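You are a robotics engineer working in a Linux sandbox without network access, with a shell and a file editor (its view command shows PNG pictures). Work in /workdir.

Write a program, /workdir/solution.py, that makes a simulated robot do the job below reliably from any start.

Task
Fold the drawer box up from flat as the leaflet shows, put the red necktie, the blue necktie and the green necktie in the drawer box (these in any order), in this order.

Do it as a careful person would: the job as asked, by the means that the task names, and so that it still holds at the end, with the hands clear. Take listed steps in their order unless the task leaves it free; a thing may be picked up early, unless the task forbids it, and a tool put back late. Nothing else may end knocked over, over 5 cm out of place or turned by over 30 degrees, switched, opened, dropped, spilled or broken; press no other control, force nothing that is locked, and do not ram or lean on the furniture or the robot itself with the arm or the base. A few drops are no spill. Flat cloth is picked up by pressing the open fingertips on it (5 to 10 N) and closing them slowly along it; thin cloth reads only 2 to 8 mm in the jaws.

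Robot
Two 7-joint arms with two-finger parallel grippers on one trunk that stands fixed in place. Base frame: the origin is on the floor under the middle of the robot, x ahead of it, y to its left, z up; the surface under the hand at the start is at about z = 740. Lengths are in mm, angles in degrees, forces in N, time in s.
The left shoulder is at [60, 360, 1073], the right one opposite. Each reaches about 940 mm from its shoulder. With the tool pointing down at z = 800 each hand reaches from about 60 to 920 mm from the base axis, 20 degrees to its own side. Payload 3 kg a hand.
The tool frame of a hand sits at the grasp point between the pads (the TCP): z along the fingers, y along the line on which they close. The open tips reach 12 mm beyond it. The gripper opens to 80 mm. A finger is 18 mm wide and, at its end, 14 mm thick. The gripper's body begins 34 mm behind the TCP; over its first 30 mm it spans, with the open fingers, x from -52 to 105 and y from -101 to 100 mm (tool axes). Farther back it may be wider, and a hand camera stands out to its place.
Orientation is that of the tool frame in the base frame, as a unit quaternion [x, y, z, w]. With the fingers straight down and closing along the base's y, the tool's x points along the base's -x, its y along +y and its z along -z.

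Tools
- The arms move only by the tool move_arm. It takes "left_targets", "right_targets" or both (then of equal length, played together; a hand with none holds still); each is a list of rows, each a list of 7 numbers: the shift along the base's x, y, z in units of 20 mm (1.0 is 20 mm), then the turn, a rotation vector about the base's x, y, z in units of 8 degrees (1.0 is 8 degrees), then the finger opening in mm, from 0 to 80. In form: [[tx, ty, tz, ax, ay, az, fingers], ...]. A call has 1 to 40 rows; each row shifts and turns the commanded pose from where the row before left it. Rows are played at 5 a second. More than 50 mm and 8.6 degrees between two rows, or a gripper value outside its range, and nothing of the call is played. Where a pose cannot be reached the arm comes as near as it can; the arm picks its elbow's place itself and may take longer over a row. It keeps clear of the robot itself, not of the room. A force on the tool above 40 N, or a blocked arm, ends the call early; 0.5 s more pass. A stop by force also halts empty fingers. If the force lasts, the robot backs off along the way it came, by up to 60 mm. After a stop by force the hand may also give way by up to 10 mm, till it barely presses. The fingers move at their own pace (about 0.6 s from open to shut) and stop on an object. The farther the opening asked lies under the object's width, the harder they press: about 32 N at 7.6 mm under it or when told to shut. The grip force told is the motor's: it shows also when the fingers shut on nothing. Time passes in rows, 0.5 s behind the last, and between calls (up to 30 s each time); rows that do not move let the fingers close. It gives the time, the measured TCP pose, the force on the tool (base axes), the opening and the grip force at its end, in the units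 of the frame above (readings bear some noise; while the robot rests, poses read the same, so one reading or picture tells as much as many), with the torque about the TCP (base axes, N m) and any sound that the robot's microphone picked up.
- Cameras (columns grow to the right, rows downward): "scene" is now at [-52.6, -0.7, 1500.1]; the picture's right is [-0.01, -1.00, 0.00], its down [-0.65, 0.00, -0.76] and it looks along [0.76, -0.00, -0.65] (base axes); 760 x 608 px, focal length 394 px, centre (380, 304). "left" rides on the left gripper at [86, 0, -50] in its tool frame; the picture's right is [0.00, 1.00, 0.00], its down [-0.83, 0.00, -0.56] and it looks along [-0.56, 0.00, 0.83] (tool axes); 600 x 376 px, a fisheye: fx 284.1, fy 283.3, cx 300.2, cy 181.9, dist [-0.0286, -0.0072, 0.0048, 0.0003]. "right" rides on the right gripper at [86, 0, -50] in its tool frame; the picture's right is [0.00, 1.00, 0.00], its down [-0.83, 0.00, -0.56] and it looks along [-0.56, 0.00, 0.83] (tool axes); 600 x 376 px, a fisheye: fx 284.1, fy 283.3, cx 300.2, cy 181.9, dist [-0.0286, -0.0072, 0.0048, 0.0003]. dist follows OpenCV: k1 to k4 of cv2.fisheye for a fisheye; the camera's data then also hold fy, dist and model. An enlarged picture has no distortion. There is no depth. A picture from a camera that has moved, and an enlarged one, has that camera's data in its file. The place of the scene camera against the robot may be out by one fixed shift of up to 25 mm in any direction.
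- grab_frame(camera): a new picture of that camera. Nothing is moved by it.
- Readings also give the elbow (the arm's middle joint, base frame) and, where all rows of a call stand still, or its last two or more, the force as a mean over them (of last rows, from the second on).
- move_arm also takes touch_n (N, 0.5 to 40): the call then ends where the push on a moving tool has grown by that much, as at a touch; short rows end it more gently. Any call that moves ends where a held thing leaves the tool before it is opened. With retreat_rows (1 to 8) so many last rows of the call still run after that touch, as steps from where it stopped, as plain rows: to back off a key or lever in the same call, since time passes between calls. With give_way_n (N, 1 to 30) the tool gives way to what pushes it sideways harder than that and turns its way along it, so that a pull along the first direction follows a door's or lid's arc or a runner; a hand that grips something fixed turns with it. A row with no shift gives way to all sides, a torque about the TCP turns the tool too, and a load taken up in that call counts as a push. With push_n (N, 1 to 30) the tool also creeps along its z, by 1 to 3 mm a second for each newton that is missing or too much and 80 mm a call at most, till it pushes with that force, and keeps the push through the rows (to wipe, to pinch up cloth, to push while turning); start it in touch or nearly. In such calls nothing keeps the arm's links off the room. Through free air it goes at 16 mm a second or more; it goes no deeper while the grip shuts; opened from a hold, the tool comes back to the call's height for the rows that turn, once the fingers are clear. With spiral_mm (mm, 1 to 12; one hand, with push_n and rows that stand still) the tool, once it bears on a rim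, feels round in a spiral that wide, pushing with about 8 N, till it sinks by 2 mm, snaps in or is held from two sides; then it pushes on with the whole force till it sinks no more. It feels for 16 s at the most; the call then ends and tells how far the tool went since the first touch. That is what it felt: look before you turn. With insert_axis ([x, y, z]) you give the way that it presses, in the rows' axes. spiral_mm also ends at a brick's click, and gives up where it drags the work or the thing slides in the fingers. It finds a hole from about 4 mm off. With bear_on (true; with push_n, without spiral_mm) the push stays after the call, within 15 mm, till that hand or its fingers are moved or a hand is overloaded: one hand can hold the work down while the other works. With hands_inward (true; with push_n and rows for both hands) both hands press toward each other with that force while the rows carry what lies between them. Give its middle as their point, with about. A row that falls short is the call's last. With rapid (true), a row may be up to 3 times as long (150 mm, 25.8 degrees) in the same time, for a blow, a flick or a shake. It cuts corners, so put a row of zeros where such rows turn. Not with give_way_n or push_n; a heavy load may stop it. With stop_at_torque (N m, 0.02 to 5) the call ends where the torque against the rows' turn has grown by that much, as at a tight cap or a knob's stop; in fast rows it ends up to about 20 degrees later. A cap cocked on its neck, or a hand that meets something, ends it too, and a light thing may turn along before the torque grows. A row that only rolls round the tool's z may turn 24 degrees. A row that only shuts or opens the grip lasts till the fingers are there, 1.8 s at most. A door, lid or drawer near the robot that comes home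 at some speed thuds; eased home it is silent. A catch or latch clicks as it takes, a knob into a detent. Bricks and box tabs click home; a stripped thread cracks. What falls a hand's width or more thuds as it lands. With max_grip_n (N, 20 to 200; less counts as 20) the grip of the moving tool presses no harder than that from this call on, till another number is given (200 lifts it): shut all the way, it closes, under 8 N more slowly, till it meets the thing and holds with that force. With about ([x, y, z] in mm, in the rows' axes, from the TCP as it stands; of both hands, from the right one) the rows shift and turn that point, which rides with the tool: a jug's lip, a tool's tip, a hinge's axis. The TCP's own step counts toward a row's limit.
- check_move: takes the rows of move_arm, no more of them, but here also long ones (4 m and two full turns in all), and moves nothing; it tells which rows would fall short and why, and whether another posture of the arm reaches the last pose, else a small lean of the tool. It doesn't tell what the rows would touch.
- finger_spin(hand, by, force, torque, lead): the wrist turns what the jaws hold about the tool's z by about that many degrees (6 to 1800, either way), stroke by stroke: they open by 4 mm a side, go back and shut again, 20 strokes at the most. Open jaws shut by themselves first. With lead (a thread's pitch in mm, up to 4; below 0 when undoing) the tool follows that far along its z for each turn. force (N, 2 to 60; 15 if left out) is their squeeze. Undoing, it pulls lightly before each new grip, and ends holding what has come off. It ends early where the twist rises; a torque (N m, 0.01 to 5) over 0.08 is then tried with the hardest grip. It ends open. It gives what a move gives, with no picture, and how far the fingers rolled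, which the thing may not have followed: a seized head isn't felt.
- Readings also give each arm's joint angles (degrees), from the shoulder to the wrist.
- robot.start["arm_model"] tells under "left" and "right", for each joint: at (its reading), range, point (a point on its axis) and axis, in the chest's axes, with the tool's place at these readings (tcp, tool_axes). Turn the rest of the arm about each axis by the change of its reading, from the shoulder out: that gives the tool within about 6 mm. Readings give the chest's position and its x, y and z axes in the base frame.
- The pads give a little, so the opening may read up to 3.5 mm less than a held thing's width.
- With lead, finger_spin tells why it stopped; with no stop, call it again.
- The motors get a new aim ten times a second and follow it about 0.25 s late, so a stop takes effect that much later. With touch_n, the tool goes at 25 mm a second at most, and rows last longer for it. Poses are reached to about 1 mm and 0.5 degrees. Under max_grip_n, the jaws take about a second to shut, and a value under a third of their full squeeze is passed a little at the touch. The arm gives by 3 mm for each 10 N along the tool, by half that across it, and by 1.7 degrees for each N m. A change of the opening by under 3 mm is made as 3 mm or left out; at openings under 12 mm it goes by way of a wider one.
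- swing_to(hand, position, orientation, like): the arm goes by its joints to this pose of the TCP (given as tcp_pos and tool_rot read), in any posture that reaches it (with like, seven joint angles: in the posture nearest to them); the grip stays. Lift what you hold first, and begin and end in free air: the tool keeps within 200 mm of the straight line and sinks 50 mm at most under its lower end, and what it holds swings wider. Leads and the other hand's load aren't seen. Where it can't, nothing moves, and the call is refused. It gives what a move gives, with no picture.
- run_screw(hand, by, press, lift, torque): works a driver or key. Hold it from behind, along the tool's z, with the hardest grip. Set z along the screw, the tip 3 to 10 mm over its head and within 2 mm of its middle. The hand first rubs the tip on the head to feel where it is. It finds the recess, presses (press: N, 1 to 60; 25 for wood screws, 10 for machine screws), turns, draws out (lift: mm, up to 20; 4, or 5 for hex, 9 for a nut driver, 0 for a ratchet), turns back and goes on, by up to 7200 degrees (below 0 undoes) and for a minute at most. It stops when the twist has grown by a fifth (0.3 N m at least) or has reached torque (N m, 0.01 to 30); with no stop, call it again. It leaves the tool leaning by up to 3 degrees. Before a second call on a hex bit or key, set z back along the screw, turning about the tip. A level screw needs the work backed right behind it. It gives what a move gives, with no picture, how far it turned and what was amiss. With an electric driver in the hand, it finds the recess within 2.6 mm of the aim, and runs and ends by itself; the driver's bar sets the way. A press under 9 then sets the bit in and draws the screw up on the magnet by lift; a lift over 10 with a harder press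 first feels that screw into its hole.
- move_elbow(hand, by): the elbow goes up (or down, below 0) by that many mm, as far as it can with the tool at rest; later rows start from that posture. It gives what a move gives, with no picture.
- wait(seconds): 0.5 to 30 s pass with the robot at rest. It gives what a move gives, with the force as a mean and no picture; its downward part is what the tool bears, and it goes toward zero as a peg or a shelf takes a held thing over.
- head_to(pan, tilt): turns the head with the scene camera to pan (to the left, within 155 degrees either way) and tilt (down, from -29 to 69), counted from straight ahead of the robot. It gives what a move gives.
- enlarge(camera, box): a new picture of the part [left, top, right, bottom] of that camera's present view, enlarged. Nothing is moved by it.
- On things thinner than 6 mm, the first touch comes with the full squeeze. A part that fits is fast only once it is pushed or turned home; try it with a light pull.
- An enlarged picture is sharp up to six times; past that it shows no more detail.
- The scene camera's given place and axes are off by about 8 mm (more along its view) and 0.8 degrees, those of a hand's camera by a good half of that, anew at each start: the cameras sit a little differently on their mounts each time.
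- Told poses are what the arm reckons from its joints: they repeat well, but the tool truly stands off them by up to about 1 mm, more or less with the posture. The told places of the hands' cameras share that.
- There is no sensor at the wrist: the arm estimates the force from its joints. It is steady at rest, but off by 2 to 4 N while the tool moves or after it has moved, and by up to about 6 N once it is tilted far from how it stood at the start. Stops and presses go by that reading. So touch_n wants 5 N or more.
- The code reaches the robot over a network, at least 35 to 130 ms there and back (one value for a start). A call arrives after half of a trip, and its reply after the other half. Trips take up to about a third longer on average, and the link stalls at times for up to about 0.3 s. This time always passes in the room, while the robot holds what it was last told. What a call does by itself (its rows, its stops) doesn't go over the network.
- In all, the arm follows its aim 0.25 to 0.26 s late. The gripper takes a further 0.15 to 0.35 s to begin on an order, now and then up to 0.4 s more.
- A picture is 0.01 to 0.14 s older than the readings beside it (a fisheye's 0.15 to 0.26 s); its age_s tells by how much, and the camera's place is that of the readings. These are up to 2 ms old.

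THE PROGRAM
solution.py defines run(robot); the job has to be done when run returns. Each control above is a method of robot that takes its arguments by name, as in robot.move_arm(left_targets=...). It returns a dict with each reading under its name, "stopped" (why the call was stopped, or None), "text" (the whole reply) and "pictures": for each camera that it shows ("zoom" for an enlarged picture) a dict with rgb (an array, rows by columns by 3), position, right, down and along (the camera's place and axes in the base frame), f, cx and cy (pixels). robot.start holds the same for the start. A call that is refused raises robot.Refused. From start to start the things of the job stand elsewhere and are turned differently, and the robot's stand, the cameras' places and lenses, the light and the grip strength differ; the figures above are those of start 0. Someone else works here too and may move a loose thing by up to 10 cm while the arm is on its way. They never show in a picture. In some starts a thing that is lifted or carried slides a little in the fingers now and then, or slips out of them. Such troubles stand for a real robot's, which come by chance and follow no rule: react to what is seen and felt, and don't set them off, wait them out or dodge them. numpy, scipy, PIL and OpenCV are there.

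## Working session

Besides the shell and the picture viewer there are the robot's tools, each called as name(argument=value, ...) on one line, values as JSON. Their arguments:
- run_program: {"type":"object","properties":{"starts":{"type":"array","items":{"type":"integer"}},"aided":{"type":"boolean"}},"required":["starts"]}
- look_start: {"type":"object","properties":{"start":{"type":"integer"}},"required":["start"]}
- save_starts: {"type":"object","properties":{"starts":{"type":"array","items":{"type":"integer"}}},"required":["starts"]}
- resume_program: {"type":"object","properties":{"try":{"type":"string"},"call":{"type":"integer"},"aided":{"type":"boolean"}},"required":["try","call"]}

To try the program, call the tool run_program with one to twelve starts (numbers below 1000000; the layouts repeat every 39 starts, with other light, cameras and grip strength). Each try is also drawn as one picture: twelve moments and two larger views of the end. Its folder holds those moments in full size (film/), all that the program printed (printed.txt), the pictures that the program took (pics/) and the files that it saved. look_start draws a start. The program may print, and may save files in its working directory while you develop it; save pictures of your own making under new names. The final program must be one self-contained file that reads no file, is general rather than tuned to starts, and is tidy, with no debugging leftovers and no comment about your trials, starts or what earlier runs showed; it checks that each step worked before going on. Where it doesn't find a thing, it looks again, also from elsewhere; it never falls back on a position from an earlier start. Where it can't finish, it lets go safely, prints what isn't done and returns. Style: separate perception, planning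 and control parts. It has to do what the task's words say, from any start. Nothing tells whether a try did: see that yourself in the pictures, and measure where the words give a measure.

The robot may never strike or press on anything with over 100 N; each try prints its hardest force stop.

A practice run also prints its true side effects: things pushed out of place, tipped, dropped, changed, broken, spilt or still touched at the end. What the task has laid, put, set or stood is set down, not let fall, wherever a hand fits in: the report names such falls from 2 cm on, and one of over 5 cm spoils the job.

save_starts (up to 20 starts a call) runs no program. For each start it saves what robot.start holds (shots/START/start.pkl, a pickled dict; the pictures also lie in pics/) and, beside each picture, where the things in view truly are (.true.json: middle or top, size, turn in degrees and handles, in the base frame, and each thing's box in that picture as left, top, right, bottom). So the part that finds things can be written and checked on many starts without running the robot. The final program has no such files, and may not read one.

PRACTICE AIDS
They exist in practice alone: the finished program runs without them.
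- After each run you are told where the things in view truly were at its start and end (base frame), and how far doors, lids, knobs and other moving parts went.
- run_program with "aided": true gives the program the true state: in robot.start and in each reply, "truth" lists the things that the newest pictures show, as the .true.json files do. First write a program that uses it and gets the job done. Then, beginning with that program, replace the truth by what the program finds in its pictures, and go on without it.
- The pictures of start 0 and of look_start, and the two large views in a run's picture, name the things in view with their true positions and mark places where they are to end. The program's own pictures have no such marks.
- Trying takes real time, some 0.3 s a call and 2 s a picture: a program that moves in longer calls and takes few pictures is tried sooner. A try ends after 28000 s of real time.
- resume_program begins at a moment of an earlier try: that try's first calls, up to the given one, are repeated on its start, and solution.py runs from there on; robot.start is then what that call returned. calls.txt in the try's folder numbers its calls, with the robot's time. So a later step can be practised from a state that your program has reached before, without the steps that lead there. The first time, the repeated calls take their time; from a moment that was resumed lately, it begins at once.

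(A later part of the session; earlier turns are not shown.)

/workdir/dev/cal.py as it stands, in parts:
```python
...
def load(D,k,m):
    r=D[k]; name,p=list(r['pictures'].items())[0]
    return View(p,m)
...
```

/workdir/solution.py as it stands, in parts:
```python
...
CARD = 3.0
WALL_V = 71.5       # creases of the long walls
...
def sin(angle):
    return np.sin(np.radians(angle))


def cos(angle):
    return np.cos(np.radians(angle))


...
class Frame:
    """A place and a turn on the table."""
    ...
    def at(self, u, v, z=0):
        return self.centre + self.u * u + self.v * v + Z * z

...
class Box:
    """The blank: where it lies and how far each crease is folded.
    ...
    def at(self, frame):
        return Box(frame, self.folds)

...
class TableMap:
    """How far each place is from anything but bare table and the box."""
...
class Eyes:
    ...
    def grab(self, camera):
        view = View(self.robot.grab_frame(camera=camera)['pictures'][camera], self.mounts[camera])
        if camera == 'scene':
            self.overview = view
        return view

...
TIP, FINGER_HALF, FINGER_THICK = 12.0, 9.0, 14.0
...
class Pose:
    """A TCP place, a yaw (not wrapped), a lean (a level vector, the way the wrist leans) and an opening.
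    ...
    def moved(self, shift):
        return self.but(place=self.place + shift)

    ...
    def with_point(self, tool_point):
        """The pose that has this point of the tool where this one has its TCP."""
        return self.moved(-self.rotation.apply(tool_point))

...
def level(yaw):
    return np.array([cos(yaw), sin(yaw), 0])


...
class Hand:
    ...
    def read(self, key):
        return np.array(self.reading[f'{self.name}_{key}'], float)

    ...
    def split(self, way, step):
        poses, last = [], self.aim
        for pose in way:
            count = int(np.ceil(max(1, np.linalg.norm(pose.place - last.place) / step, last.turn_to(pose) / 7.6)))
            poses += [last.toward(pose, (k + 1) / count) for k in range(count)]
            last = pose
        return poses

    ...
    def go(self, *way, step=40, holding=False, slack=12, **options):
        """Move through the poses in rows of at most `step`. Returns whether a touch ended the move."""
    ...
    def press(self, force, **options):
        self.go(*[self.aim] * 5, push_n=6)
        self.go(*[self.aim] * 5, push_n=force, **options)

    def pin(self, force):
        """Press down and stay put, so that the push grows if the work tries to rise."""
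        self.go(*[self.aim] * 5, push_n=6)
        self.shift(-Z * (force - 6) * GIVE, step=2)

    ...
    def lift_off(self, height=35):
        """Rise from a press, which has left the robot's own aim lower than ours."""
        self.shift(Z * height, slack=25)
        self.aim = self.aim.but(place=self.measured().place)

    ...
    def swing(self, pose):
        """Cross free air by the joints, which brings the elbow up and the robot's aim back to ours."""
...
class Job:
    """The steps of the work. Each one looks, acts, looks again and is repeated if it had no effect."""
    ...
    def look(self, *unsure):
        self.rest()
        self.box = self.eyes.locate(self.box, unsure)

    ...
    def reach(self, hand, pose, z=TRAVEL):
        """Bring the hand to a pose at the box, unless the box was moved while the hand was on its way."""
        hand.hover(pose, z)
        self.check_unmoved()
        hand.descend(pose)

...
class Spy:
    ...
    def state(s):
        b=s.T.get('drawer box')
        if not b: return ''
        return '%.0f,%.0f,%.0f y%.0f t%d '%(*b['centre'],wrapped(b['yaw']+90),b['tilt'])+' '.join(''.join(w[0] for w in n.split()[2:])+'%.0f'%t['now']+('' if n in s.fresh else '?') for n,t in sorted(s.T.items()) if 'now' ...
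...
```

```bash
cd /workdir; for s in 8 26 16 25 29 35 38 21 31; do echo == $s; grep -E "fold_near_wall:10(31|35|38|40)" runs/050_start$s/log.txt | grep -v "pin:874" | head -12 | cut -c1-170; done
```

```text
== 8
#45 [74] shift:857<pin:875<fold_near_wall:1031 l [606.9 274.8 756.4] F[-6.3  0.6 18.6] g80.1 q3=1 oF2 | 604,211,741 y-180 t0   
#48 [78] fold_near_wall:1035 r [465.9 122.8 725.4] F[-1.1 -0.6  0.1] g20.4 q3=5 oF20 | 604,211,741 y-180 t0   
#49 [86] fold_near_wall:1038 r [553.7 125.  782.1] F[-6.6 -1.7  1.8] g20.2 q3=4 oF15 | 620,209,741 y-173 t0 bw110  
#51 [97] fold_near_wall:1040 r [495.2 123.4 790.9] F[ 0.  -0.5  0.2] g20.4 q3=6 oF15 | 620,209,741 y-173 t0 bw65  
#74 [136] shift:857<pin:875<fold_near_wall:1031 l [602.7 271.8 756.5] F[-5.4  1.7 17.2] g80.1 q3=1 oF1 | 603,208,741 y-177 t0 bw64  
#77 [140] fold_near_wall:1035 r [467.2 114.4 725.2] F[-1.3  0.   2.2] g20.4 q3=6 oF19 | 603,208,741 y-177 t0 bw64  
#78 [147] fold_near_wall:1038 r [542.7 118.6 792.3] F[-0.1  0.3 -1.1] g20.2 q3=5 oF2 | 636,215,742 y-170 t0 bw70 stopped in row 32 (left hand): the force on the tool pass
== 26
#35 [63] shift:857<pin:875<fold_near_wall:1031 l [575.  194.9 756.7] F[-4.8  0.9 19.3] g80.0 q3=0 oF1 | 565,134,741 y-6 t0   
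#38 [68] fold_near_wall:1035 r [418.5  59.8 725.2] F[-1.7 -1.9  0.5] g19.9 q3=4 oF21 | 565,134,741 y-6 t0   
#39 [75] fold_near_wall:1038 r [506.1  53.  782.5] F[-7.6  0.1  4.3] g19.9 q3=2 oF14 | 577,131,741 y-1 t0 fw117  
#41 [87] fold_near_wall:1040 r [447.4  56.8 790.6] F[-0.9 -0.9  0.9] g19.9 q3=4 oF14 | 577,131,741 y-1 t0 fw69  
#64 [135] shift:857<pin:875<fold_near_wall:1031 l [552.  192.  756.8] F[-5.2  1.3 18.6] g79.6 q3=1 oF2 | 547,131,741 y179 t0 fw69  
#67 [140] fold_near_wall:1035 r [408.2  43.7 724.6] F[-2.1 -0.1  0. ] g19.9 q3=6 oF18 | 548,130,741 y179 t0 fw69  
#68 [147] fold_near_wall:1038 r [498.5  44.4 779.1] F[-2.  -1.2  1.5] g19.9 q3=4 oF14 | 567,129,741 y-173 t0 bw24 fw68  
#70 [159] fold_near_wall:1040 r [437.6  44.6 791.2] F[-1.4 -1.1  0.4] g19.9 q3=6 oF13 | 567,129,741 y-173 t0 bw24 fw68  
== 16
#45 [72] shift:857<pin:875<fold_near_wall:1031 l [458.5 412.1 756.5] F[-5.8 -0.3 18.8] g80.1 q3=-1 oF2 | 456,351,741 y0 t0   
#49 [77] fold_near_wall:1035 r [313.8 272.9 725.6] F[-1.4 -0.1  2. ] g0.0 q3=1 oF21 | 456,351,741 y0 t0   
#50 [84] fold_near_wall:1038 r [404.3 273.2 784.6] F[-3.9 -0.6  6.7] g0.0 q3=-0 oF16 | 460,352,741 y1 t0 fw129  
#52 [96] fold_near_wall:1040 r [343.6 272.9 790.3] F[-2.3  1.4  1.1] g0.0 q3=2 oF16 | 460,352,741 y1 t0 fw76  
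#80 [150] shift:857<pin:875<fold_near_wall:1031 l [458.6 403.1 756.6] F[-5.7 -0.8 18.4] g79.8 q3=-1 oF4 | 456,342,741 y-180 t0 fw76  
#83 [155] fold_near_wall:1035 r [316.5 252.6 725.4] F[-1.9  1.1  1.6] g20.0 q3=2 oF20 | 456,342,741 y-180 t0 fw76  
#84 [162] fold_near_wall:1038 r [404.9 254.1 782.8] F[-7.7  2.1  3.1] g20.0 q3=0 oF17 | 468,340,741 y-175 t0 bw115 fw76  
#86 [174] fold_near_wall:1040 r [346.6 251.9 790. ] F[-1.2  1.   1.1] g20.0 q3=2 oF18 | 468,340,741 y-175 t0 bw68 fw76  
#134 [259] shift:857<pin:875<fold_near_wall:1031 l [464.1 403.2 756.7] F[-6.  -0.1 20. ] g79.6 q3=-1 oF2 | 457,342,741 y-180 t0 bw61 fw76  
#137 [263] fold_near_wall:1035 r [322.9 252.6 724.9] F[-2.6  0.   1.7] g20.0 q3=2 oF21 | 457,342,741 y-180 t0 bw61 fw76  
#138 [271] fold_near_wall:1038 r [410.  252.8 782.4] F[-7.6 -0.7  6.2] g19.8 q3=1 oF18 | 458,342,741 y-179 t0 bw135 fw76 lbe-2 rbe-2  
#140 [283] fold_near_wall:1040 r [352.2 252.4 790.4] F[-2.2  0.7  1.7] g20.0 q3=3 oF18 | 458,342,741 y-179 t0 bw80 fw76  
== 25
#45 [70] shift:857<pin:875<fold_near_wall:1031 l [508.7 402.3 756.4] F[-6.   0.6 18.9] g80.1 q3=0 oF0 | 505,340,741 y0 t0   
#48 [76] fold_near_wall:1035 r [366.5 253.5 724.9] F[-2.   0.3  1.1] g19.6 q3=2 oF19 | 505,340,741 y0 t0   
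#49 [84] fold_near_wall:1038 r [454.1 255.8 783.6] F[-6.3  0.5  4.3] g19.6 q3=1 oF16 | 516,338,741 y5 t0 fw118  
#51 [96] fold_near_wall:1040 r [395.7 253.  790.6] F[ 0.1  1.1 -0.6] g19.6 q3=3 oF16 | 516,338,741 y5 t0 fw69  
#74 [140] shift:857<pin:875<fold_near_wall:1031 l [508.4 392.7 756.3] F[-7.4  0.2 19. ] g79.8 q3=0 oF1 | 504,330,741 y179 t0 fw69  
#77 [144] fold_near_wall:1035 r [363.5 246.1 724.9] F[-1.1  0.8 -1.1] g19.6 q3=2 oF22 | 504,330,741 y179 t0 fw69  
#78 [152] fold_near_wall:1038 r [452.6 245.5 783.7] F[-4.9  2.1  5.2] g19.6 q3=1 oF15 | 514,329,741 y-177 t0 bw120 fw69  
#80 [164] fold_near_wall:1040 r [393.6 244.9 790.3] F[0.1 1.4 1.4] g19.6 q3=2 oF15 | 514,329,741 y-177 t0 bw70 fw69  
== 29
#65 [105] shift:857<pin:875<fold_near_wall:1031 l [557.8 420.6 756.4] F[-4.9 -0.2 17.5] g80.0 q3=0 oF3 | 554,359,741 y179 t0   
#68 [109] fold_near_wall:1035 r [414.3 271.4 724.9] F[1.9 1.2 0.1] g20.0 q3=2 oF19 | 554,359,741 y179 t0   
#69 [116] fold_near_wall:1038 r [502.9 273.5 783.6] F[-5.3  1.1  2.6] g20.0 q3=2 oF15 | 565,358,741 y-176 t0 bw118  
#71 [128] fold_near_wall:1040 r [443.9 272.  790.6] F[3.1 0.4 0.3] g20.0 q3=3 oF15 | 565,358,741 y-176 t0 bw69  
#94 [173] shift:857<pin:875<fold_near_wall:1031 l [557.2 422.4 756.4] F[-4.   0.5 16.3] g79.5 q3=-0 oF4 | 553,361,741 y-1 t0 bw69  
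#97 [177] fold_near_wall:1035 r [414.  273.6 725. ] F[ 0.6  3.  -0.6] g20.0 q3=3 oF17 | 553,361,741 y-1 t0 bw69  
#98 [185] fold_near_wall:1038 r [501.9 275.5 783.8] F[-3.9  1.7  1.2] g19.9 q3=3 oF14 | 567,359,741 y5 t0 bw69 fw113  
#100 [197] fold_near_wall:1040 r [443.9 274.2 790.2] F[ 1.9  1.7 -0.3] g20.0 q3=3 oF14 | 567,359,741 y5 t0 bw69 fw66  
#155 [285] shift:857<pin:875<fold_near_wall:1031 l [558.2 421.1 756.5] F[-5.5  1.3 17.5] g80.0 q3=-0 oF3 | 554,360,741 y0 t0 bw69 fw54  
#158 [290] fold_near_wall:1035 r [417.5 269.8 725.3] F[ 0.   2.1 -0.6] g20.0 q3=2 oF19 | 554,360,741 y0 t0 bw69 fw54  
#159 [298] fold_near_wall:1038 r [507.8 271.  781.9] F[0.5 0.2 3.6] g19.7 q3=2 oF16 | 559,360,741 y1 t0 bw69 fw133  
#161 [310] fold_near_wall:1040 r [446.5 270.9 789.7] F[ 1.2  0.9 -1.1] g20.0 q3=3 oF16 | 559,360,741 y1 t0 bw69 fw79  
== 35
#65 [103] shift:857<pin:875<fold_near_wall:1031 l [508.2 348.9 756.5] F[-4.7  1.2 16.9] g80.0 q3=1 oF3 | 504,287,741 y0 t0   
#68 [108] fold_near_wall:1035 r [365.2 199.7 724.6] F[-2.6 -0.4 -0.1] g19.9 q3=3 oF18 | 504,287,741 y0 t0   
#69 [115] fold_near_wall:1038 r [454.9 202.  784.2] F[-5.4 -0.2  4.7] g19.9 q3=2 oF15 | 513,286,741 y3 t0 fw123  
#71 [127] fold_near_wall:1040 r [395.1 199.3 790.8] F[-1.1 -1.5 -0.2] g19.9 q3=4 oF15 | 513,286,741 y3 t0 fw72  
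#94 [175] shift:857<pin:875<fold_near_wall:1031 l [507.9 350.9 756.4] F[-7.5  1.7 20.8] g80.0 q3=0 oF3 | 504,289,741 y179 t0 fw72  
#97 [179] fold_near_wall:1035 r [363.6 203.3 725. ] F[-1.8 -0.7 -0.5] g19.9 q3=2 oF23 | 504,289,741 y179 t0 fw72  
#98 [187] fold_near_wall:1038 r [452.3 203.9 783.4] F[-5.  -1.3  4.2] g19.5 q3=1 oF15 | 514,288,741 y-177 t0 bw119 fw72  
#100 [199] fold_near_wall:1040 r [393.2 202.8 790.6] F[-1.1  0.7  0.7] g19.9 q3=3 oF15 | 514,288,741 y-177 t0 bw70 fw72  
== 38
#45 [70] shift:857<pin:875<fold_near_wall:1031 l [607.4 435.3 756.1] F[-3.9  1.2 17.1] g79.9 q3=-0 oF4 | 605,373,741 y0 t0   
#48 [75] fold_near_wall:1035 r [466.8 284.5 724.4] F[ 2.1  1.1 -0.5] g20.4 q3=3 oF18 | 605,373,741 y0 t0   
#49 [82] fold_near_wall:1038 r [554.9 288.2 786.5] F[-1.9  1.9  5.5] g20.4 q3=4 oF13 | 622,372,741 y8 t0 fw105  
#51 [94] fold_near_wall:1040 r [496.2 284.6 790.8] F[ 4.8  1.7 -0.7] g20.4 q3=4 oF13 | 622,372,741 y8 t0 fw62  
#74 [128] shift:857<pin:875<fold_near_wall:1031 l [601.3 431.4 756.1] F[-5.7 -1.5 18.2] g79.9 q3=-0 oF4 | 602,370,741 y3 t0 fw61  
#77 [133] fold_near_wall:1035 r [468.4 274.7 724.5] F[ 1.9  1.5 -0.8] g20.4 q3=3 oF19 | 602,370,741 y3 t0 fw61  
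#78 [140] fold_near_wall:1038 r [558.1 280.4 782.6] F[0.3 1.  5.2] g20.4 q3=5 oF17 | 607,370,741 y5 t0 fw130  
#80 [152] fold_near_wall:1040 r [499.1 276.  790.4] F[ 5.1  0.9 -0.4] g20.4 q3=4 oF17 | 607,370,741 y5 t0 fw77  
#103 [196] shift:857<pin:875<fold_near_wall:1031 l [607.  433.8 756.1] F[-4.9  0.6 16.2] g79.9 q3=-0 oF4 | 604,372,741 y-180 t0 fw77  
#106 [201] fold_near_wall:1035 r [465.2 283.8 725.5] F[ 2.2  0.8 -0.8] g20.4 q3=2 oF17 | 604,372,741 y-180 t0 fw77  
#107 [208] fold_near_wall:1038 r [554.2 286.2 785.5] F[-0.7  0.5  3.9] g20.0 q3=4 oF16 | 614,371,741 y-176 t0 bw120 fw77  
#109 [220] fold_near_wall:1040 r [494.9 283.6 791.2] F[ 4.2  0.8 -0.5] g20.4 q3=3 oF16 | 614,371,741 y-176 t0 bw70 fw77  
== 21
#35 [59] shift:857<pin:875<fold_near_wall:1031 l [458.1 266.9 756. ] F[-6.6  1.6 19.8] g79.9 q3=6 oF2 | 454,206,741 y0 t0   
#38 [64] fold_near_wall:1035 r [315.8 117.1 725. ] F[-1.  -0.7  1.7] g20.1 q3=5 oF21 | 454,206,741 y0 t0   
#39 [71] fold_near_wall:1038 r [405.8 119.1 783.6] F[-3.5 -0.5  5.9] g20.1 q3=1 oF18 | 460,205,741 y2 t0 fw128  
#41 [83] fold_near_wall:1040 r [346.1 116.4 790.9] F[-1.  -1.5  0.5] g20.1 q3=4 oF18 | 460,205,741 y2 t0 fw75  
#64 [132] shift:857<pin:875<fold_near_wall:1031 l [459.1 264.9 756.2] F[-5.3  2.  18.8] g79.9 q3=1 oF2 | 454,204,741 y-180 t0 fw75  
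#67 [137] fold_near_wall:1035 r [315.  115.6 724.6] F[-0.6 -1.4  1.3] g20.1 q3=3 oF20 | 454,204,741 y-180 t0 fw75  
#68 [144] fold_near_wall:1038 r [405.  118.2 783.3] F[-3.3  0.1  4.8] g20.1 q3=1 oF15 | 459,203,741 y-179 t0 bw129 fw75  
#70 [156] fold_near_wall:1040 r [344.5 116.4 790.8] F[-1.5 -0.1  1.2] g20.1 q3=4 oF15 | 459,203,741 y-179 t0 bw76 fw75  
== 31
#55 [88] shift:857<pin:875<fold_near_wall:1031 l [510.4 368.6 756.5] F[-6.7 -0.4 20. ] g80.0 q3=1 oF2 | 506,307,741 y0 t0   
#58 [93] fold_near_wall:1035 r [368.7 218.  724.8] F[-1.2 -2.5  0.5] g19.9 q3=3 oF22 | 506,307,741 y0 t0   
#59 [101] fold_near_wall:1038 r [457.5 220.1 784.3] F[-3.9  1.8  6.4] g20.4 q3=2 oF18 | 511,306,741 y2 t0 fw128  
#61 [113] fold_near_wall:1040 r [397.8 217.9 790.6] F[ 1.2 -1.2  1.5] g19.9 q3=4 oF18 | 511,306,741 y2 t0 fw76  
#84 [160] shift:857<pin:875<fold_near_wall:1031 l [509.9 360.9 756.5] F[-7.3  1.  19.5] g80.0 q3=1 oF3 | 506,299,741 y-180 t0 fw76  
#87 [164] fold_near_wall:1035 r [367.9 210.7 725.5] F[-0.4 -0.9  1. ] g19.9 q3=2 oF21 | 506,299,741 y-180 t0 fw76  
#88 [172] fold_near_wall:1038 r [457.1 213.  784.1] F[-2.8  1.2  5.5] g20.4 q3=1 oF16 | 510,298,741 y-179 t0 bw130 fw76  
#90 [184] fold_near_wall:1040 r [397.  210.6 790.9] F[ 1.5 -0.8  1.1] g19.9 q3=3 oF17 | 510,298,741 y-179 t0 bw76 fw76  
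```

```bash
cd /workdir; for s in 37 23 12 ; do echo == $s; grep -E "fold_near_wall" runs/049_start$s/log.txt | grep -v -E "swing|descend|enlarge|reaches" | head -16 | cut -c1-170; done; grep -n "def fold_near_wall" -A22 runs/049_start37/solution.py; cat runs/050_start36/printed.txt | head -40
```

```text
== 37
#44 [74] press:830<fold_near_wall:979 l [465.8 213.8 756.3] F[-1.   1.   5.6] g79.9 q3=1 oF2 | 455,143,741 y0 t0   
#45 [76] press:831<fold_near_wall:979 l [465.8 213.7 756.1] F[-4.7  3.3 21.9] g79.9 q3=1 oF2 | 455,143,741 y0 t0   
#47 [78] fold_near_wall:982 r [295.8  48.3 799.4] F[-0.7 -1.6 -1.3] g20.0 q3=8 oF19 | 455,143,741 y0 t0   
#48 [80] fold_near_wall:983 r [316.6  48.3 725.3] F[ 0.2 -1.4 -0.6] g20.0 q3=5 oF22 | 455,143,741 y0 t0   
#49 [88] fold_near_wall:986 r [405.7  49.6 782.8] F[-2.9 -2.1  3.3] g19.6 q3=2 oF21 | 460,141,741 y2 t0 fw129  
#50 [97] fold_near_wall:987 | 460,141,741 y2 t0 fw129  
#51 [100] fold_near_wall:988 r [345.5  48.6 790.1] F[-1.4 -3.2 -1. ] g20.0 q3=5 oF20 | 460,141,741 y2 t0 fw76  
#52 [101] fold_near_wall:989 r [345.4 -91.8 920.3] F[-0.2 -0.9  0.5] g20.0 q3=0 oF20 | 460,141,741 y2 t0 fw76  
#53 [102] shift:819<lift_off:835<fold_near_wall:990 l [464.5 214.4 782.4] F[-1.4 -0.5 -2.7] g79.9 q3=0 oF3 | 460,142,741 y2 t0 fw76  
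#73 [144] press:830<fold_near_wall:979 l [465.3 214.4 756.2] F[-1.9  1.3  6.2] g79.9 q3=1 oF3 | 454,144,741 y-180 t0 fw76  
#74 [146] press:831<fold_near_wall:979 l [465.3 214.4 756. ] F[-7.1  3.  20.4] g79.9 q3=1 oF3 | 454,144,741 y-180 t0 fw76  
#76 [148] fold_near_wall:982 r [295.6  48.6 799.7] F[-0.5 -1.3  0.6] g20.0 q3=8 oF20 | 454,144,741 y-180 t0 fw76  
#77 [150] fold_near_wall:983 r [315.6  48.7 725.2] F[-1.8 -1.3 -2.1] g20.0 q3=6 oF21 | 454,144,741 y-180 t0 fw76  
#78 [154] fold_near_wall:986 r [338.3  47.6 784.8] F[-1.5 -2.3 -0.8] g19.6 q3=6 oF6 | 465,142,745 y-176 t3 bw35 fw76 stopped in row 17 (left hand): the force on the tool 
#105 [203] press:830<fold_near_wall:979 l [463.  214.2 756.4] F[-3.5  2.1  7.4] g79.9 q3=1 oF1 | 454,144,741 y-180 t0 bw21 fw76  
#106 [204] press:831<fold_near_wall:979 l [462.9 214.2 756.2] F[-6.2  4.8 20.7] g79.9 q3=1 oF1 | 454,144,741 y-180 t0 bw21 fw76  
== 23
#34 [62] press:830<fold_near_wall:979 l [484.4 268.2 756.3] F[ 0.6 -0.5  6.9] g80.0 q3=0 oF2 | 465,200,741 y-6 t0   
#35 [64] press:831<fold_near_wall:979 l [484.4 268.2 756.1] F[-1.9  1.1 19.8] g80.0 q3=0 oF2 | 465,200,741 y-6 t0   
#37 [66] fold_near_wall:982 r [298.1 121.9 799.9] F[ 1.2 -0.6 -0.4] g19.9 q3=4 oF20 | 465,200,741 y-6 t0   
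#38 [68] fold_near_wall:983 r [317.9 120.1 725. ] F[ 0.8 -0.4 -0.7] g19.9 q3=2 oF20 | 465,200,741 y-6 t0   
#39 [76] fold_near_wall:986 r [405.9 112.2 782.9] F[-3.1 -0.7  3.5] g19.9 q3=-1 oF19 | 476,197,741 y-2 t0 fw119  
#40 [86] fold_near_wall:987 | 476,197,741 y-2 t0 fw119  
#41 [88] fold_near_wall:988 r [347.  116.2 790.5] F[ 1.3 -0.2 -1.6] g19.9 q3=1 oF19 | 476,197,741 y-2 t0 fw70  
#42 [90] fold_near_wall:989 r [332.4 -22.8 920. ] F[ 1.   0.3 -0.3] g19.9 q3=0 oF19 | 476,197,741 y-2 t0 fw70  
#43 [91] shift:819<lift_off:835<fold_near_wall:990 l [482.8 268.5 782.4] F[-0.7 -0.7 -1.1] g80.0 q3=0 oF1 | 476,197,741 y-2 t0 fw70  
#63 [136] press:830<fold_near_wall:979 l [466.1 267.9 756.2] F[-1.1  0.5  6.7] g80.0 q3=6 oF1 | 453,198,741 y179 t0 fw70  
#64 [138] press:831<fold_near_wall:979 l [466.  267.9 756. ] F[-3.4  2.  20. ] g80.0 q3=6 oF1 | 453,198,741 y179 t0 fw70  
#66 [140] fold_near_wall:982 r [294.5 105.8 800.2] F[0.6 0.5 0.1] g19.9 q3=7 oF21 | 453,198,741 y179 t0 fw70  
#67 [143] fold_near_wall:983 r [314.5 104.9 725.4] F[ 0.8 -0.5 -0.8] g19.9 q3=5 oF20 | 453,198,741 y179 t0 fw70  
#68 [151] fold_near_wall:986 r [403.2 105.5 783.2] F[-3.6 -1.2  3.6] g19.9 q3=0 oF20 | 465,195,741 y-175 t0 bw118 fw70  
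#69 [160] fold_near_wall:987 | 465,195,741 y-175 t0 bw118 fw70  
#70 [163] fold_near_wall:988 r [344.3 104.5 790.6] F[ 0.9 -0.4 -1.2] g19.9 q3=4 oF19 | 465,195,741 y-175 t0 bw69 fw70  
== 12
#44 [75] press:830<fold_near_wall:979 l [615.6 376.5 756.5] F[ 0.4 -1.2  6.2] g79.9 q3=0 oF1 | 604,307,741 y0 t0   
#45 [77] press:831<fold_near_wall:979 l [615.5 376.5 756.3] F[-5.4 -3.  20.4] g79.9 q3=0 oF1 | 604,307,741 y0 t0   
#47 [78] fold_near_wall:982 r [445.2 211.2 800.3] F[-1.   0.3  0. ] g19.8 q3=5 oF22 | 604,307,741 y0 t0   
#48 [81] fold_near_wall:983 r [465.5 212.1 725. ] F[-0.6  1.1  0.7] g19.8 q3=3 oF22 | 604,307,741 y0 t0   
#49 [89] fold_near_wall:986 r [554.7 214.5 784.9] F[-3.5  1.3  5.5] g20.2 q3=4 oF20 | 609,306,741 y1 t0 fw128  
#50 [98] fold_near_wall:987 | 609,306,741 y1 t0 fw129  
#51 [101] fold_near_wall:988 r [495.9 212.4 790.9] F[ 0.1  0.6 -0.2] g19.8 q3=4 oF19 | 609,306,741 y1 t0 fw76  
#52 [103] fold_near_wall:989 r [495.8  72.1 920.1] F[-0.3  0.9  1.1] g19.8 q3=2 oF21 | 609,306,741 y1 t0 fw76  
#53 [104] shift:819<lift_off:835<fold_near_wall:990 l [613.9 376.8 780.5] F[ 1.1 -0.2 -1.2] g79.9 q3=0 oF2 | 608,306,741 y1 t0 fw76  
#73 [147] press:830<fold_near_wall:979 l [616.  382.5 756.5] F[ 0.7 -3.2  6.3] g79.9 q3=0 oF1 | 604,313,741 y-180 t0 fw76  
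#74 [148] press:831<fold_near_wall:979 l [615.9 382.5 756.3] F[-4. -3. 22.] g79.9 q3=0 oF1 | 604,313,741 y-180 t0 fw76  
#76 [151] fold_near_wall:982 r [447.1 217.5 800.5] F[-1.4  0.5  0.7] g19.8 q3=5 oF20 | 604,313,741 y-180 t0 fw76  
#77 [153] fold_near_wall:983 r [466.9 217.1 725.1] F[-0.9 -0.3  0.2] g19.8 q3=3 oF20 | 604,313,741 y-180 t0 fw76  
#78 [161] fold_near_wall:986 r [556.7 220.3 785. ] F[-3.3 -1.7  4.8] g19.8 q3=4 oF21 | 610,312,741 y-178 t0 bw128 fw76  
#79 [170] fold_near_wall:987 | 610,312,741 y-178 t0 bw129 fw76  
#80 [173] fold_near_wall:988 r [496.2 217.4 790.8] F[-0.2 -0.4 -0.8] g19.8 q3=4 oF21 | 610,312,741 y-178 t0 bw76 fw76  
973:    def fold_near_wall(self):
974-        """Hold the floor down and fold the wall well past upright, for it springs back."""
975-        left, right, frame = self.left, self.right, self.box.frame
976-        right.swing(way_under_wall(frame, 0)[0].moved(frame.u * 140 + Z * 110))
977-        hold = Pose(frame.at(-70, 10, CARD + 1.3), frame.yaw, frame.v * 8).with_point([0, 0, TIP])
978-        self.reach(left, hold.moved(Z * 3))
979-        left.press(20, bear_on=True)
980-        swivel = next((angle for angle in (0, 12) if right.reaches(way_under_wall(frame, angle))), 22)
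981-        above, outside, under = way_under_wall(frame, swivel)
982-        right.go(above)
983-        right.go(outside, under, step=10)
984-        self.box = self.box.folded({('wall', -1): 78})
985-        sweep = wall_sweep(frame, swivel)
986-        right.go(*[sweep(angle) for angle in (*range(0, 50, 5), *range(50, 139, 4))], step=8)
987-        self.robot.wait(seconds=9)
988-        right.go(*[sweep(angle) for angle in range(130, 60, -8)], step=8)
989-        right.go(right.aim.moved(Z * 60 - frame.v * 15), right.aim.moved(frame.u * 140 + Z * 130))
990-        left.lift_off()
991-
992-    def carry(self, *stops):
993-        left = self.left
994-        way = carrying_way(self.box, stops)
995-        self.reach(left, way[0].but(gap=40))
Stopped: could not fold a long wall up. Not done: fold the long walls up, fold the four ears in, lock both end walls, put the neckties in the box
END 146 300.0 616,314,741 y14 t0 fw25? [[691.0, 2.0, 776.0], [708.0, -88.0, 776.0], [725.0, -179.0, 776.0]]
```

```bash
cd /workdir; cat dev/x1.py; cat build.sh; cat dev/ed.py; sed -n 30,45p runs/050_start36/calls.txt | cut -c1-200; ls dev
```

```text
from scipy.optimize import least_squares
def elbow_up(start,hand,pose):
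    model=start['arm_model'][hand]; chest=np.array(start['chest position'])
    def misfit(free):
        place,rotation=np.array(model['tcp'],float),Rotation.from_matrix(np.transpose(model['tool_axes']))
        for angle,at,point,axis in reversed(list(zip(np.insert(free,2,0),model['at'],model['point'],model['axis']))):
            turn=Rotation.from_rotvec(np.multiply(axis,angle-at),degrees=True)
            place,rotation=point+turn.apply(place-point),turn*rotation
        return np.r_[chest+place-pose.place,300*(rotation*pose.rotation.inv()).as_rotvec()]
    sign=1 if hand=='right' else -1; az=heading(pose.place-SHOULDER[hand])
    r=least_squares(misfit,[sign*az,30,100,0,50,sign*(az-pose.yaw)])
    return np.insert(r.x,2,0)
def rows(last,poses):
    out=[]
    for pose in poses:
        out.append([float(v) for v in (*(pose.place-last.place)/20,*(pose.rotation*last.rotation.inv()).as_rotvec(degrees=True)/8,pose.gap)]); last=pose
    return out
def run(robot):
    global SPY
    SPY=Spy(robot); job=Job(SPY); L,R=job.left,job.right; job.rest()
    def sweep(frame,angle,swivel,u,lean):
        radial, normal = -frame.v * cos(angle) + Z * sin(angle), frame.v * sin(angle) + Z * cos(angle)
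        contact = frame.at(u, -WALL_V, CARD / 2) + radial * 52 - normal * CARD / 2
        return Pose(contact, frame.yaw + 180 + swivel, -level(frame.yaw + swivel) * lean, 0).with_point([FINGER_HALF, FINGER_THICK if swivel else 0, TIP])
    out=open('out.txt','w')
    for y in (130,220,280,330,380):
        f=Frame(440,y,0)
        L.hover(Pose(f.at(-70, 10, CARD + 1.3), f.yaw, f.v * 8).with_point([0, 0, TIP]),3)
        pre=Pose([300,min(y-140,120),880],180,-X*35,0)
        like=elbow_up(robot.start,'right',pre)
        try:
            r=R.note(SPY.swing_to(hand='right',position=list(map(float,pre.place)),orientation=list(map(float,pre.rotation.as_quat())),like=list(map(float,like)))); R.aim=pre
        except robot.Refused as e: print(y,'refused',e,file=out); continue
        print(y,'like',like,'got',R.read('joint angles'),R.read('tcp_pos'),R.read('elbow'),r['time_s'],file=out)
        for x in (415,440,465):
            f=Frame(x,y,0)
            for lean in (45,35):
              for sw in (0,20,40):
                s=lambda a: sweep(f,a,sw,100,lean)
                o=s(0).moved(-f.v*20)
                t=robot.check_move(right_targets=rows(pre,[o.moved(Z*60),o.moved(-Z*20),s(0).moved(-Z*20),s(30),s(60)]))['text']
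                print(y,x,lean,sw,t.strip().split('\n')[0][:170],file=out)
        R.rest(); L.rest()
    robot.head_to(pan=140,tilt=0)
#!/bin/bash
cd /workdir
cat src/[a-f]_*.py > build/clean.py
if [ "$1" = clean ]; then cp build/clean.py solution.py; else cat build/clean.py dev/harness.py $1 > solution.py; fi
python -m py_compile solution.py && wc -l solution.py
def sub(path,a,b,n=1):
    s=open(path).read(); assert s.count(a)>=1,(path,a); assert n==0 or s.count(a)==n,(path,a,s.count(a)); open(path,'w').write(s.replace(a,b))
def block(path,start,end,new):
    s=open(path).read(); i=s.index(start); j=s.index(end,i+1) if end else len(s); open(path,'w').write(s[:i]+new+s[j:])
A,B,C,D,H,J=['/workdir/src/'+n+'.py' for n in ('a_head','b_view','c_table','d_plan','e_hand','f_job')]
30 50.6 s enlarge
31 53.2 s move_arm
32 55.8 s move_arm
33 56.9 s move_arm
34 58.9 s move_arm
35 59.7 s move_arm
36 60.9 s move_arm
37 63.5 s swing_to
38 63.6 s enlarge
39 66.6 s swing_to
40 69.4 s swing_to
41 69.5 s enlarge
42 71.3 s move_arm
43 73.7 s move_arm
44 75.3 s move_arm
45 76.6 s move_arm
cal.py
col.py
collect.py
ctl.py
ctl_v1.py
e1.py
e2.py
e3.py
e4.py
e5.py
e6.py
e7.py
ed.py
harness.py
job.py
job_v1.py
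kin.py
lay.pkl
lay.py
lib.py
m.py
mont.py
ov.py
shape.py
sheet.py
sum.sh
t2.py
t3.py
t4.py
tab.py
top.py
wood.py
x1.py
```

View /workdir/runs/050_start36/film.png

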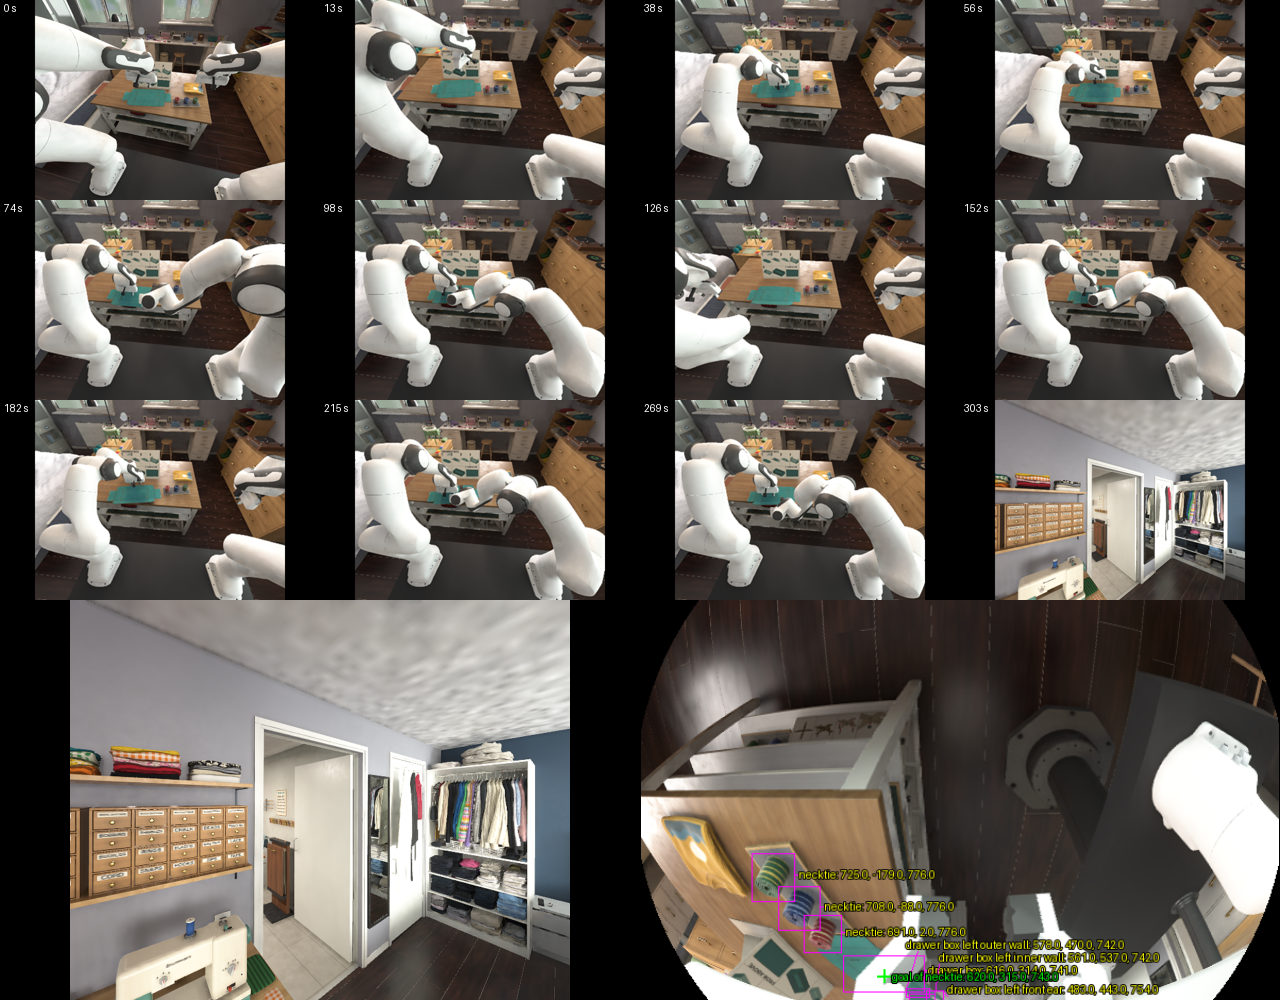

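```bash
cd /workdir; ls shots | head -50 | tr '\n' ' '; cat > dev/res.py <<'E'
#!/usr/bin/env python
"""res.py RUN_startS CALL driver.py : builds solution.py with the job's state at that call embedded."""
import sys,pickle,zlib,base64,subprocess,numpy as np,glob
run,call,drv=sys.argv[1],int(sys.argv[2]),sys.argv[3]
snap=pickle.load(open(f'/workdir/runs/{run}/looks.pkl','rb'))['snap']
s=run.split('start')[1]
p=glob.glob(f'/workdir/shots/{s}/start.pkl') or glob.glob(f'/workdir/shots/{int(s)%39}/start.pkl')
st=pickle.load(open(p[0],'rb'))
n=max(k for k in snap if isinstance(k,int) and k<=call)
data=dict(box=snap[n],setup=snap['setup'],taken=snap['taken'],arm=st['arm_model'],chest=st['chest position'])
blob=base64.b64encode(zlib.compress(pickle.dumps(data))).decode()
open('/workdir/build/drv.py','w').write(f'''
import zlib,base64
DATA=pickle.loads(zlib.decompress(base64.b64decode("{blob}")))
def setup(robot):
    global SPY
    SPY=Spy(robot); SPY.start=dict(robot.start); SPY.start['arm_model']=DATA['arm']; SPY.start['chest position']=DATA['chest']
    SPY.start.update({{k:v for k,v in SPY.wait(seconds=0.5).items() if k not in ('arm_model',)}})
    job=Job(SPY)
    for k,e in DATA['setup']['errors'].items(): job.eyes.mounts[k].error=e
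    x,y,a,f=DATA['box']; job.box=Box(Frame(x,y,a),f)
    job.table=TableMap(DATA['setup']['edge']); job.table.taken=DATA['taken']
    job.table.room=cv2.distanceTransform((~job.table.taken).astype('u1'),cv2.DIST_L2,5)*4
    job.eyes.grab('scene'); job.look()
    return job
'''+open(drv).read())
print('box of call',n,snap[n][:3]); subprocess.run(['/workdir/build.sh','build/drv.py'],cwd='/workdir')
E
chmod +x dev/res.py
cat > dev/x2.py <<'E'
def sweep2(frame, swivel, gap, u, radius):
    def pose(angle):
        radial, normal = -frame.v * cos(angle) + Z * sin(angle), frame.v * sin(angle) + Z * cos(angle)
        contact = frame.at(u, -WALL_V, CARD / 2) + radial * radius(angle) - normal * CARD / 2
        tool = Pose(contact, frame.yaw + 180 + swivel, -level(frame.yaw + swivel) * 45, gap)
        return tool.with_point([FINGER_HALF, 0, TIP])
    return pose
def fold(job,gap=60,u=88,H=26,bear=True,radius=lambda a:52,hu=-62):
    left, right, frame = job.left, job.right, job.box.frame
    sweep=sweep2(frame,0,gap,u,radius)
    under=sweep(0).moved(-Z*17); outside=under.moved(-frame.v*20); above=outside.moved(Z*75)
    right.swing(above.moved(frame.u * 140 + Z * 110))
    hold = Pose(frame.at(hu, 2, CARD + 1.8), frame.yaw, frame.v * 11).with_point([0, 0, TIP])
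    job.reach(left, hold.moved(Z * 3))
    left.press(H,bear_on=True) if bear else left.pin(H)
    right.go(above); right.go(outside,under,step=10)
    for a in range(0,136,15):
        right.go(*[sweep(x) for x in (a-10,a-5,a) if x>=0],step=8)
        print('   ',a,SPY.state(),right.read('ft_force'),left.read('ft_force'),left.read('ft_torque'),left.read('tcp_pos'))
    right.go(*[sweep(angle) for angle in range(130, 60, -8)], step=8)
    right.go(right.aim.moved(Z * 60 - frame.v * 15), right.aim.moved(frame.u * 140 + Z * 130))
    left.lift_off()
def run(robot):
    job=setup(robot); print(SPY.state())
    fold(job); print(SPY.state())
    robot.head_to(pan=140,tilt=0)
E
dev/res.py 050_start36 38 dev/x2.py
```

```text
0 1 10 11 12 13 14 15 16 17 18 19 2 20 21 22 23 24 25 26 27 28 29 3 30 31 32 33 34 35 36 37 38 4 5 6 7 8 9 1455 solution.py
box of call 38 (603.3421897250511, 325.7195352521899, 0.2122818192202038)
```

resume_program(try="050_start36", call=38, aided=true)

```text
start 36: the program ran to its end; ended at 103 s after 26 calls; force stops 0; side effects: none; picture: runs/051_start36/film.png
truly, at the start (base frame, mm): drawer box middle [714.0, 327.0, 741.0], turned -81.0 degrees; necktie middle [691.0, 2.0, 776.0], turned -79.0 degrees; drawer box inside top [718.0, 327.0, 743.0], turned -81.0 degrees; necktie middle [708.0, -88.0, 776.0], turned -9.0 degrees; necktie middle [725.0, -179.0, 776.0], turned 61.0 degrees; necktie board middle [708.0, -88.0, 744.0], turned -169.0 degrees; drawer box front wall middle [612.0, 311.0, 741.0], turned to 0.0 degrees (shut 90.0, open 0.0); drawer box right front ear middle [637.0, 156.0, 741.0], turned to 0.0 degrees (shut 90.0, open 0.0); drawer box left front ear middle [590.0, 467.0, 741.0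], turned to 0.0 degrees (shut 90.0, open 0.0); drawer box right outer wall middle [738.0, 168.0, 741.0], turned to 0.0 degrees (shut 90.0, open 0.0)
truly, at the end (base frame, mm): drawer box middle [608.0, 325.0, 741.0], turned -89.0 degrees; necktie middle [691.0, 2.0, 776.0], turned -79.0 degrees; drawer box inside top [612.0, 325.0, 743.0], turned -89.0 degrees; necktie middle [708.0, -88.0, 776.0], turned -9.0 degrees; necktie middle [725.0, -179.0, 776.0], turned 61.0 degrees; drawer box left outer wall middle [605.0, 485.0, 742.0], turned to 0.0 degrees (shut 90.0, open 0.0); drawer box front wall middle [522.0, 323.0, 770.0], turned to 63.3 degrees (shut 90.0, open 0.0); drawer box left front ear middle [520.0, 480.0, 769.0], turned to 0.0 degrees (shut 90.0, open 0.0); drawer box back wall middle [711.0, 327.0, 742.0], turned to 0.0 degrees (shut 90.0, open 0.0); drawer box left wall top middle [604.0, 520.0, 742.0], turned to 0.0 degrees (shut 90.0, open 0.0); drawer box left back ear middle [706.0, 484.0, 742.0], turned to 0.0 degrees (shut 90.0, open 0.0); drawer box right front ear middle [525.0, 166.0, 769.0], turned to 0.0 degrees (shut 90.0, open 0.0); drawer box left inner wall middle [603.0, 554.0, 742.0], turned to 0.0 degrees (shut 90.0, open 0.0); small folded red t-shirt middle [670.0, 408.0, 611.0], turned -89.0 degrees; small folded teal t-shirt middle [674.0, 401.0, 590.0], turned -91.0 degrees; drawer box right inner wall middle [612.0, 96.0, 742.0], turned to 0.0 degrees (shut 90.0, open 0.0)
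truly, parts that move: drawer box front wall turns from 90 (shut) to 0 (open) degrees: 0 at the start, 0 to 126 on the way, 63.3 at the end; drawer box right front ear turns from 90 (shut) to 0 (open) degrees: 0 at the start, 0 to 0 on the way, 0 at the end; drawer box left front ear turns from 90 (shut) to 0 (open) degrees: 0 at the start, 0 to 0 on the way, 0 at the end; drawer box right outer wall turns from 90 (shut) to 0 (open) degrees: 0 at the start, 0 to 0 on the way, -0 at the end; drawer box left inner wall turns from 90 (shut) to 0 (open) degrees: 0 at the start, 0 to 0 on the way, 0 at the end; drawer box left wall top turns from 90 (shut) to 0 (open) degrees: 0 at the start, 0 to 0 on the way, 0 at the end; drawer box right wall top turns from 90 (shut) to 0 (open) degrees: 0 at the start, 0 to 0 on the way, 0 at the end; drawer box right inner wall turns from 90 (shut) to 0 (open) degrees: 0 at the start, 0 to 0 on the way, 0 at the end
605,325,742 y0 t0 
    0 605,325,741 y0 t0 fw6 [-1.1  0.  -1.3] [-9.6 -1.8 28.2] [ 0.2 -0.5  0.2] [606.8 387.6 756.2]
    15 606,325,741 y0 t0 fw17 [-3.8 -3.8 -4.5] [-8.4 -2.1 27.9] [ 0.2 -0.6  0.3] [607.2 387.4 756.2]
    30 606,325,741 y0 t0 fw29 [-3.1 -2.2 -3.7] [-8.1 -2.2 27.8] [ 0.2 -0.6  0.4] [607.3 387.2 756.1]
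    45 606,325,741 y0 t0 fw42 [-4.5 -3.6 -2.9] [-7.2 -2.3 27.5] [ 0.2 -0.6  0.4] [607.5 387.2 756.1]
    60 608,325,741 y1 t0 fw53 [-5.2 -1.2 -0.6] [-3.1 -2.8 25.4] [ 0.2 -0.5  0.6] [608.  386.9 756.1]
    75 608,325,741 y1 t0 fw68 [-6.  -1.3  0.1] [-4.2 -2.6 27.7] [ 0.2 -0.5  0.6] [608.  386.9 756. ]
    90 608,325,741 y1 t0 fw82 [-5.6 -0.5  1. ] [-4.1 -2.8 27.8] [ 0.2 -0.5  0.6] [608.  386.9 756. ]
    105 608,325,741 y1 t0 fw96 [-5.3 -1.2  2.8] [-4.  -2.7 27.9] [ 0.2 -0.5  0.6] [608.  386.9 756. ]
    120 608,325,741 y1 t0 fw112 [-4.6 -2.   2.6] [-4.2 -2.9 28. ] [ 0.2 -0.5  0.6] [608.  386.9 756. ]
    135 608,325,741 y1 t0 fw126 [-4.3  0.8  5.4] [-3.9 -2.7 27.8] [ 0.2 -0.5  0.6] [608.1 386.9 756. ]
608,325,741 y1 t0 fw63
```

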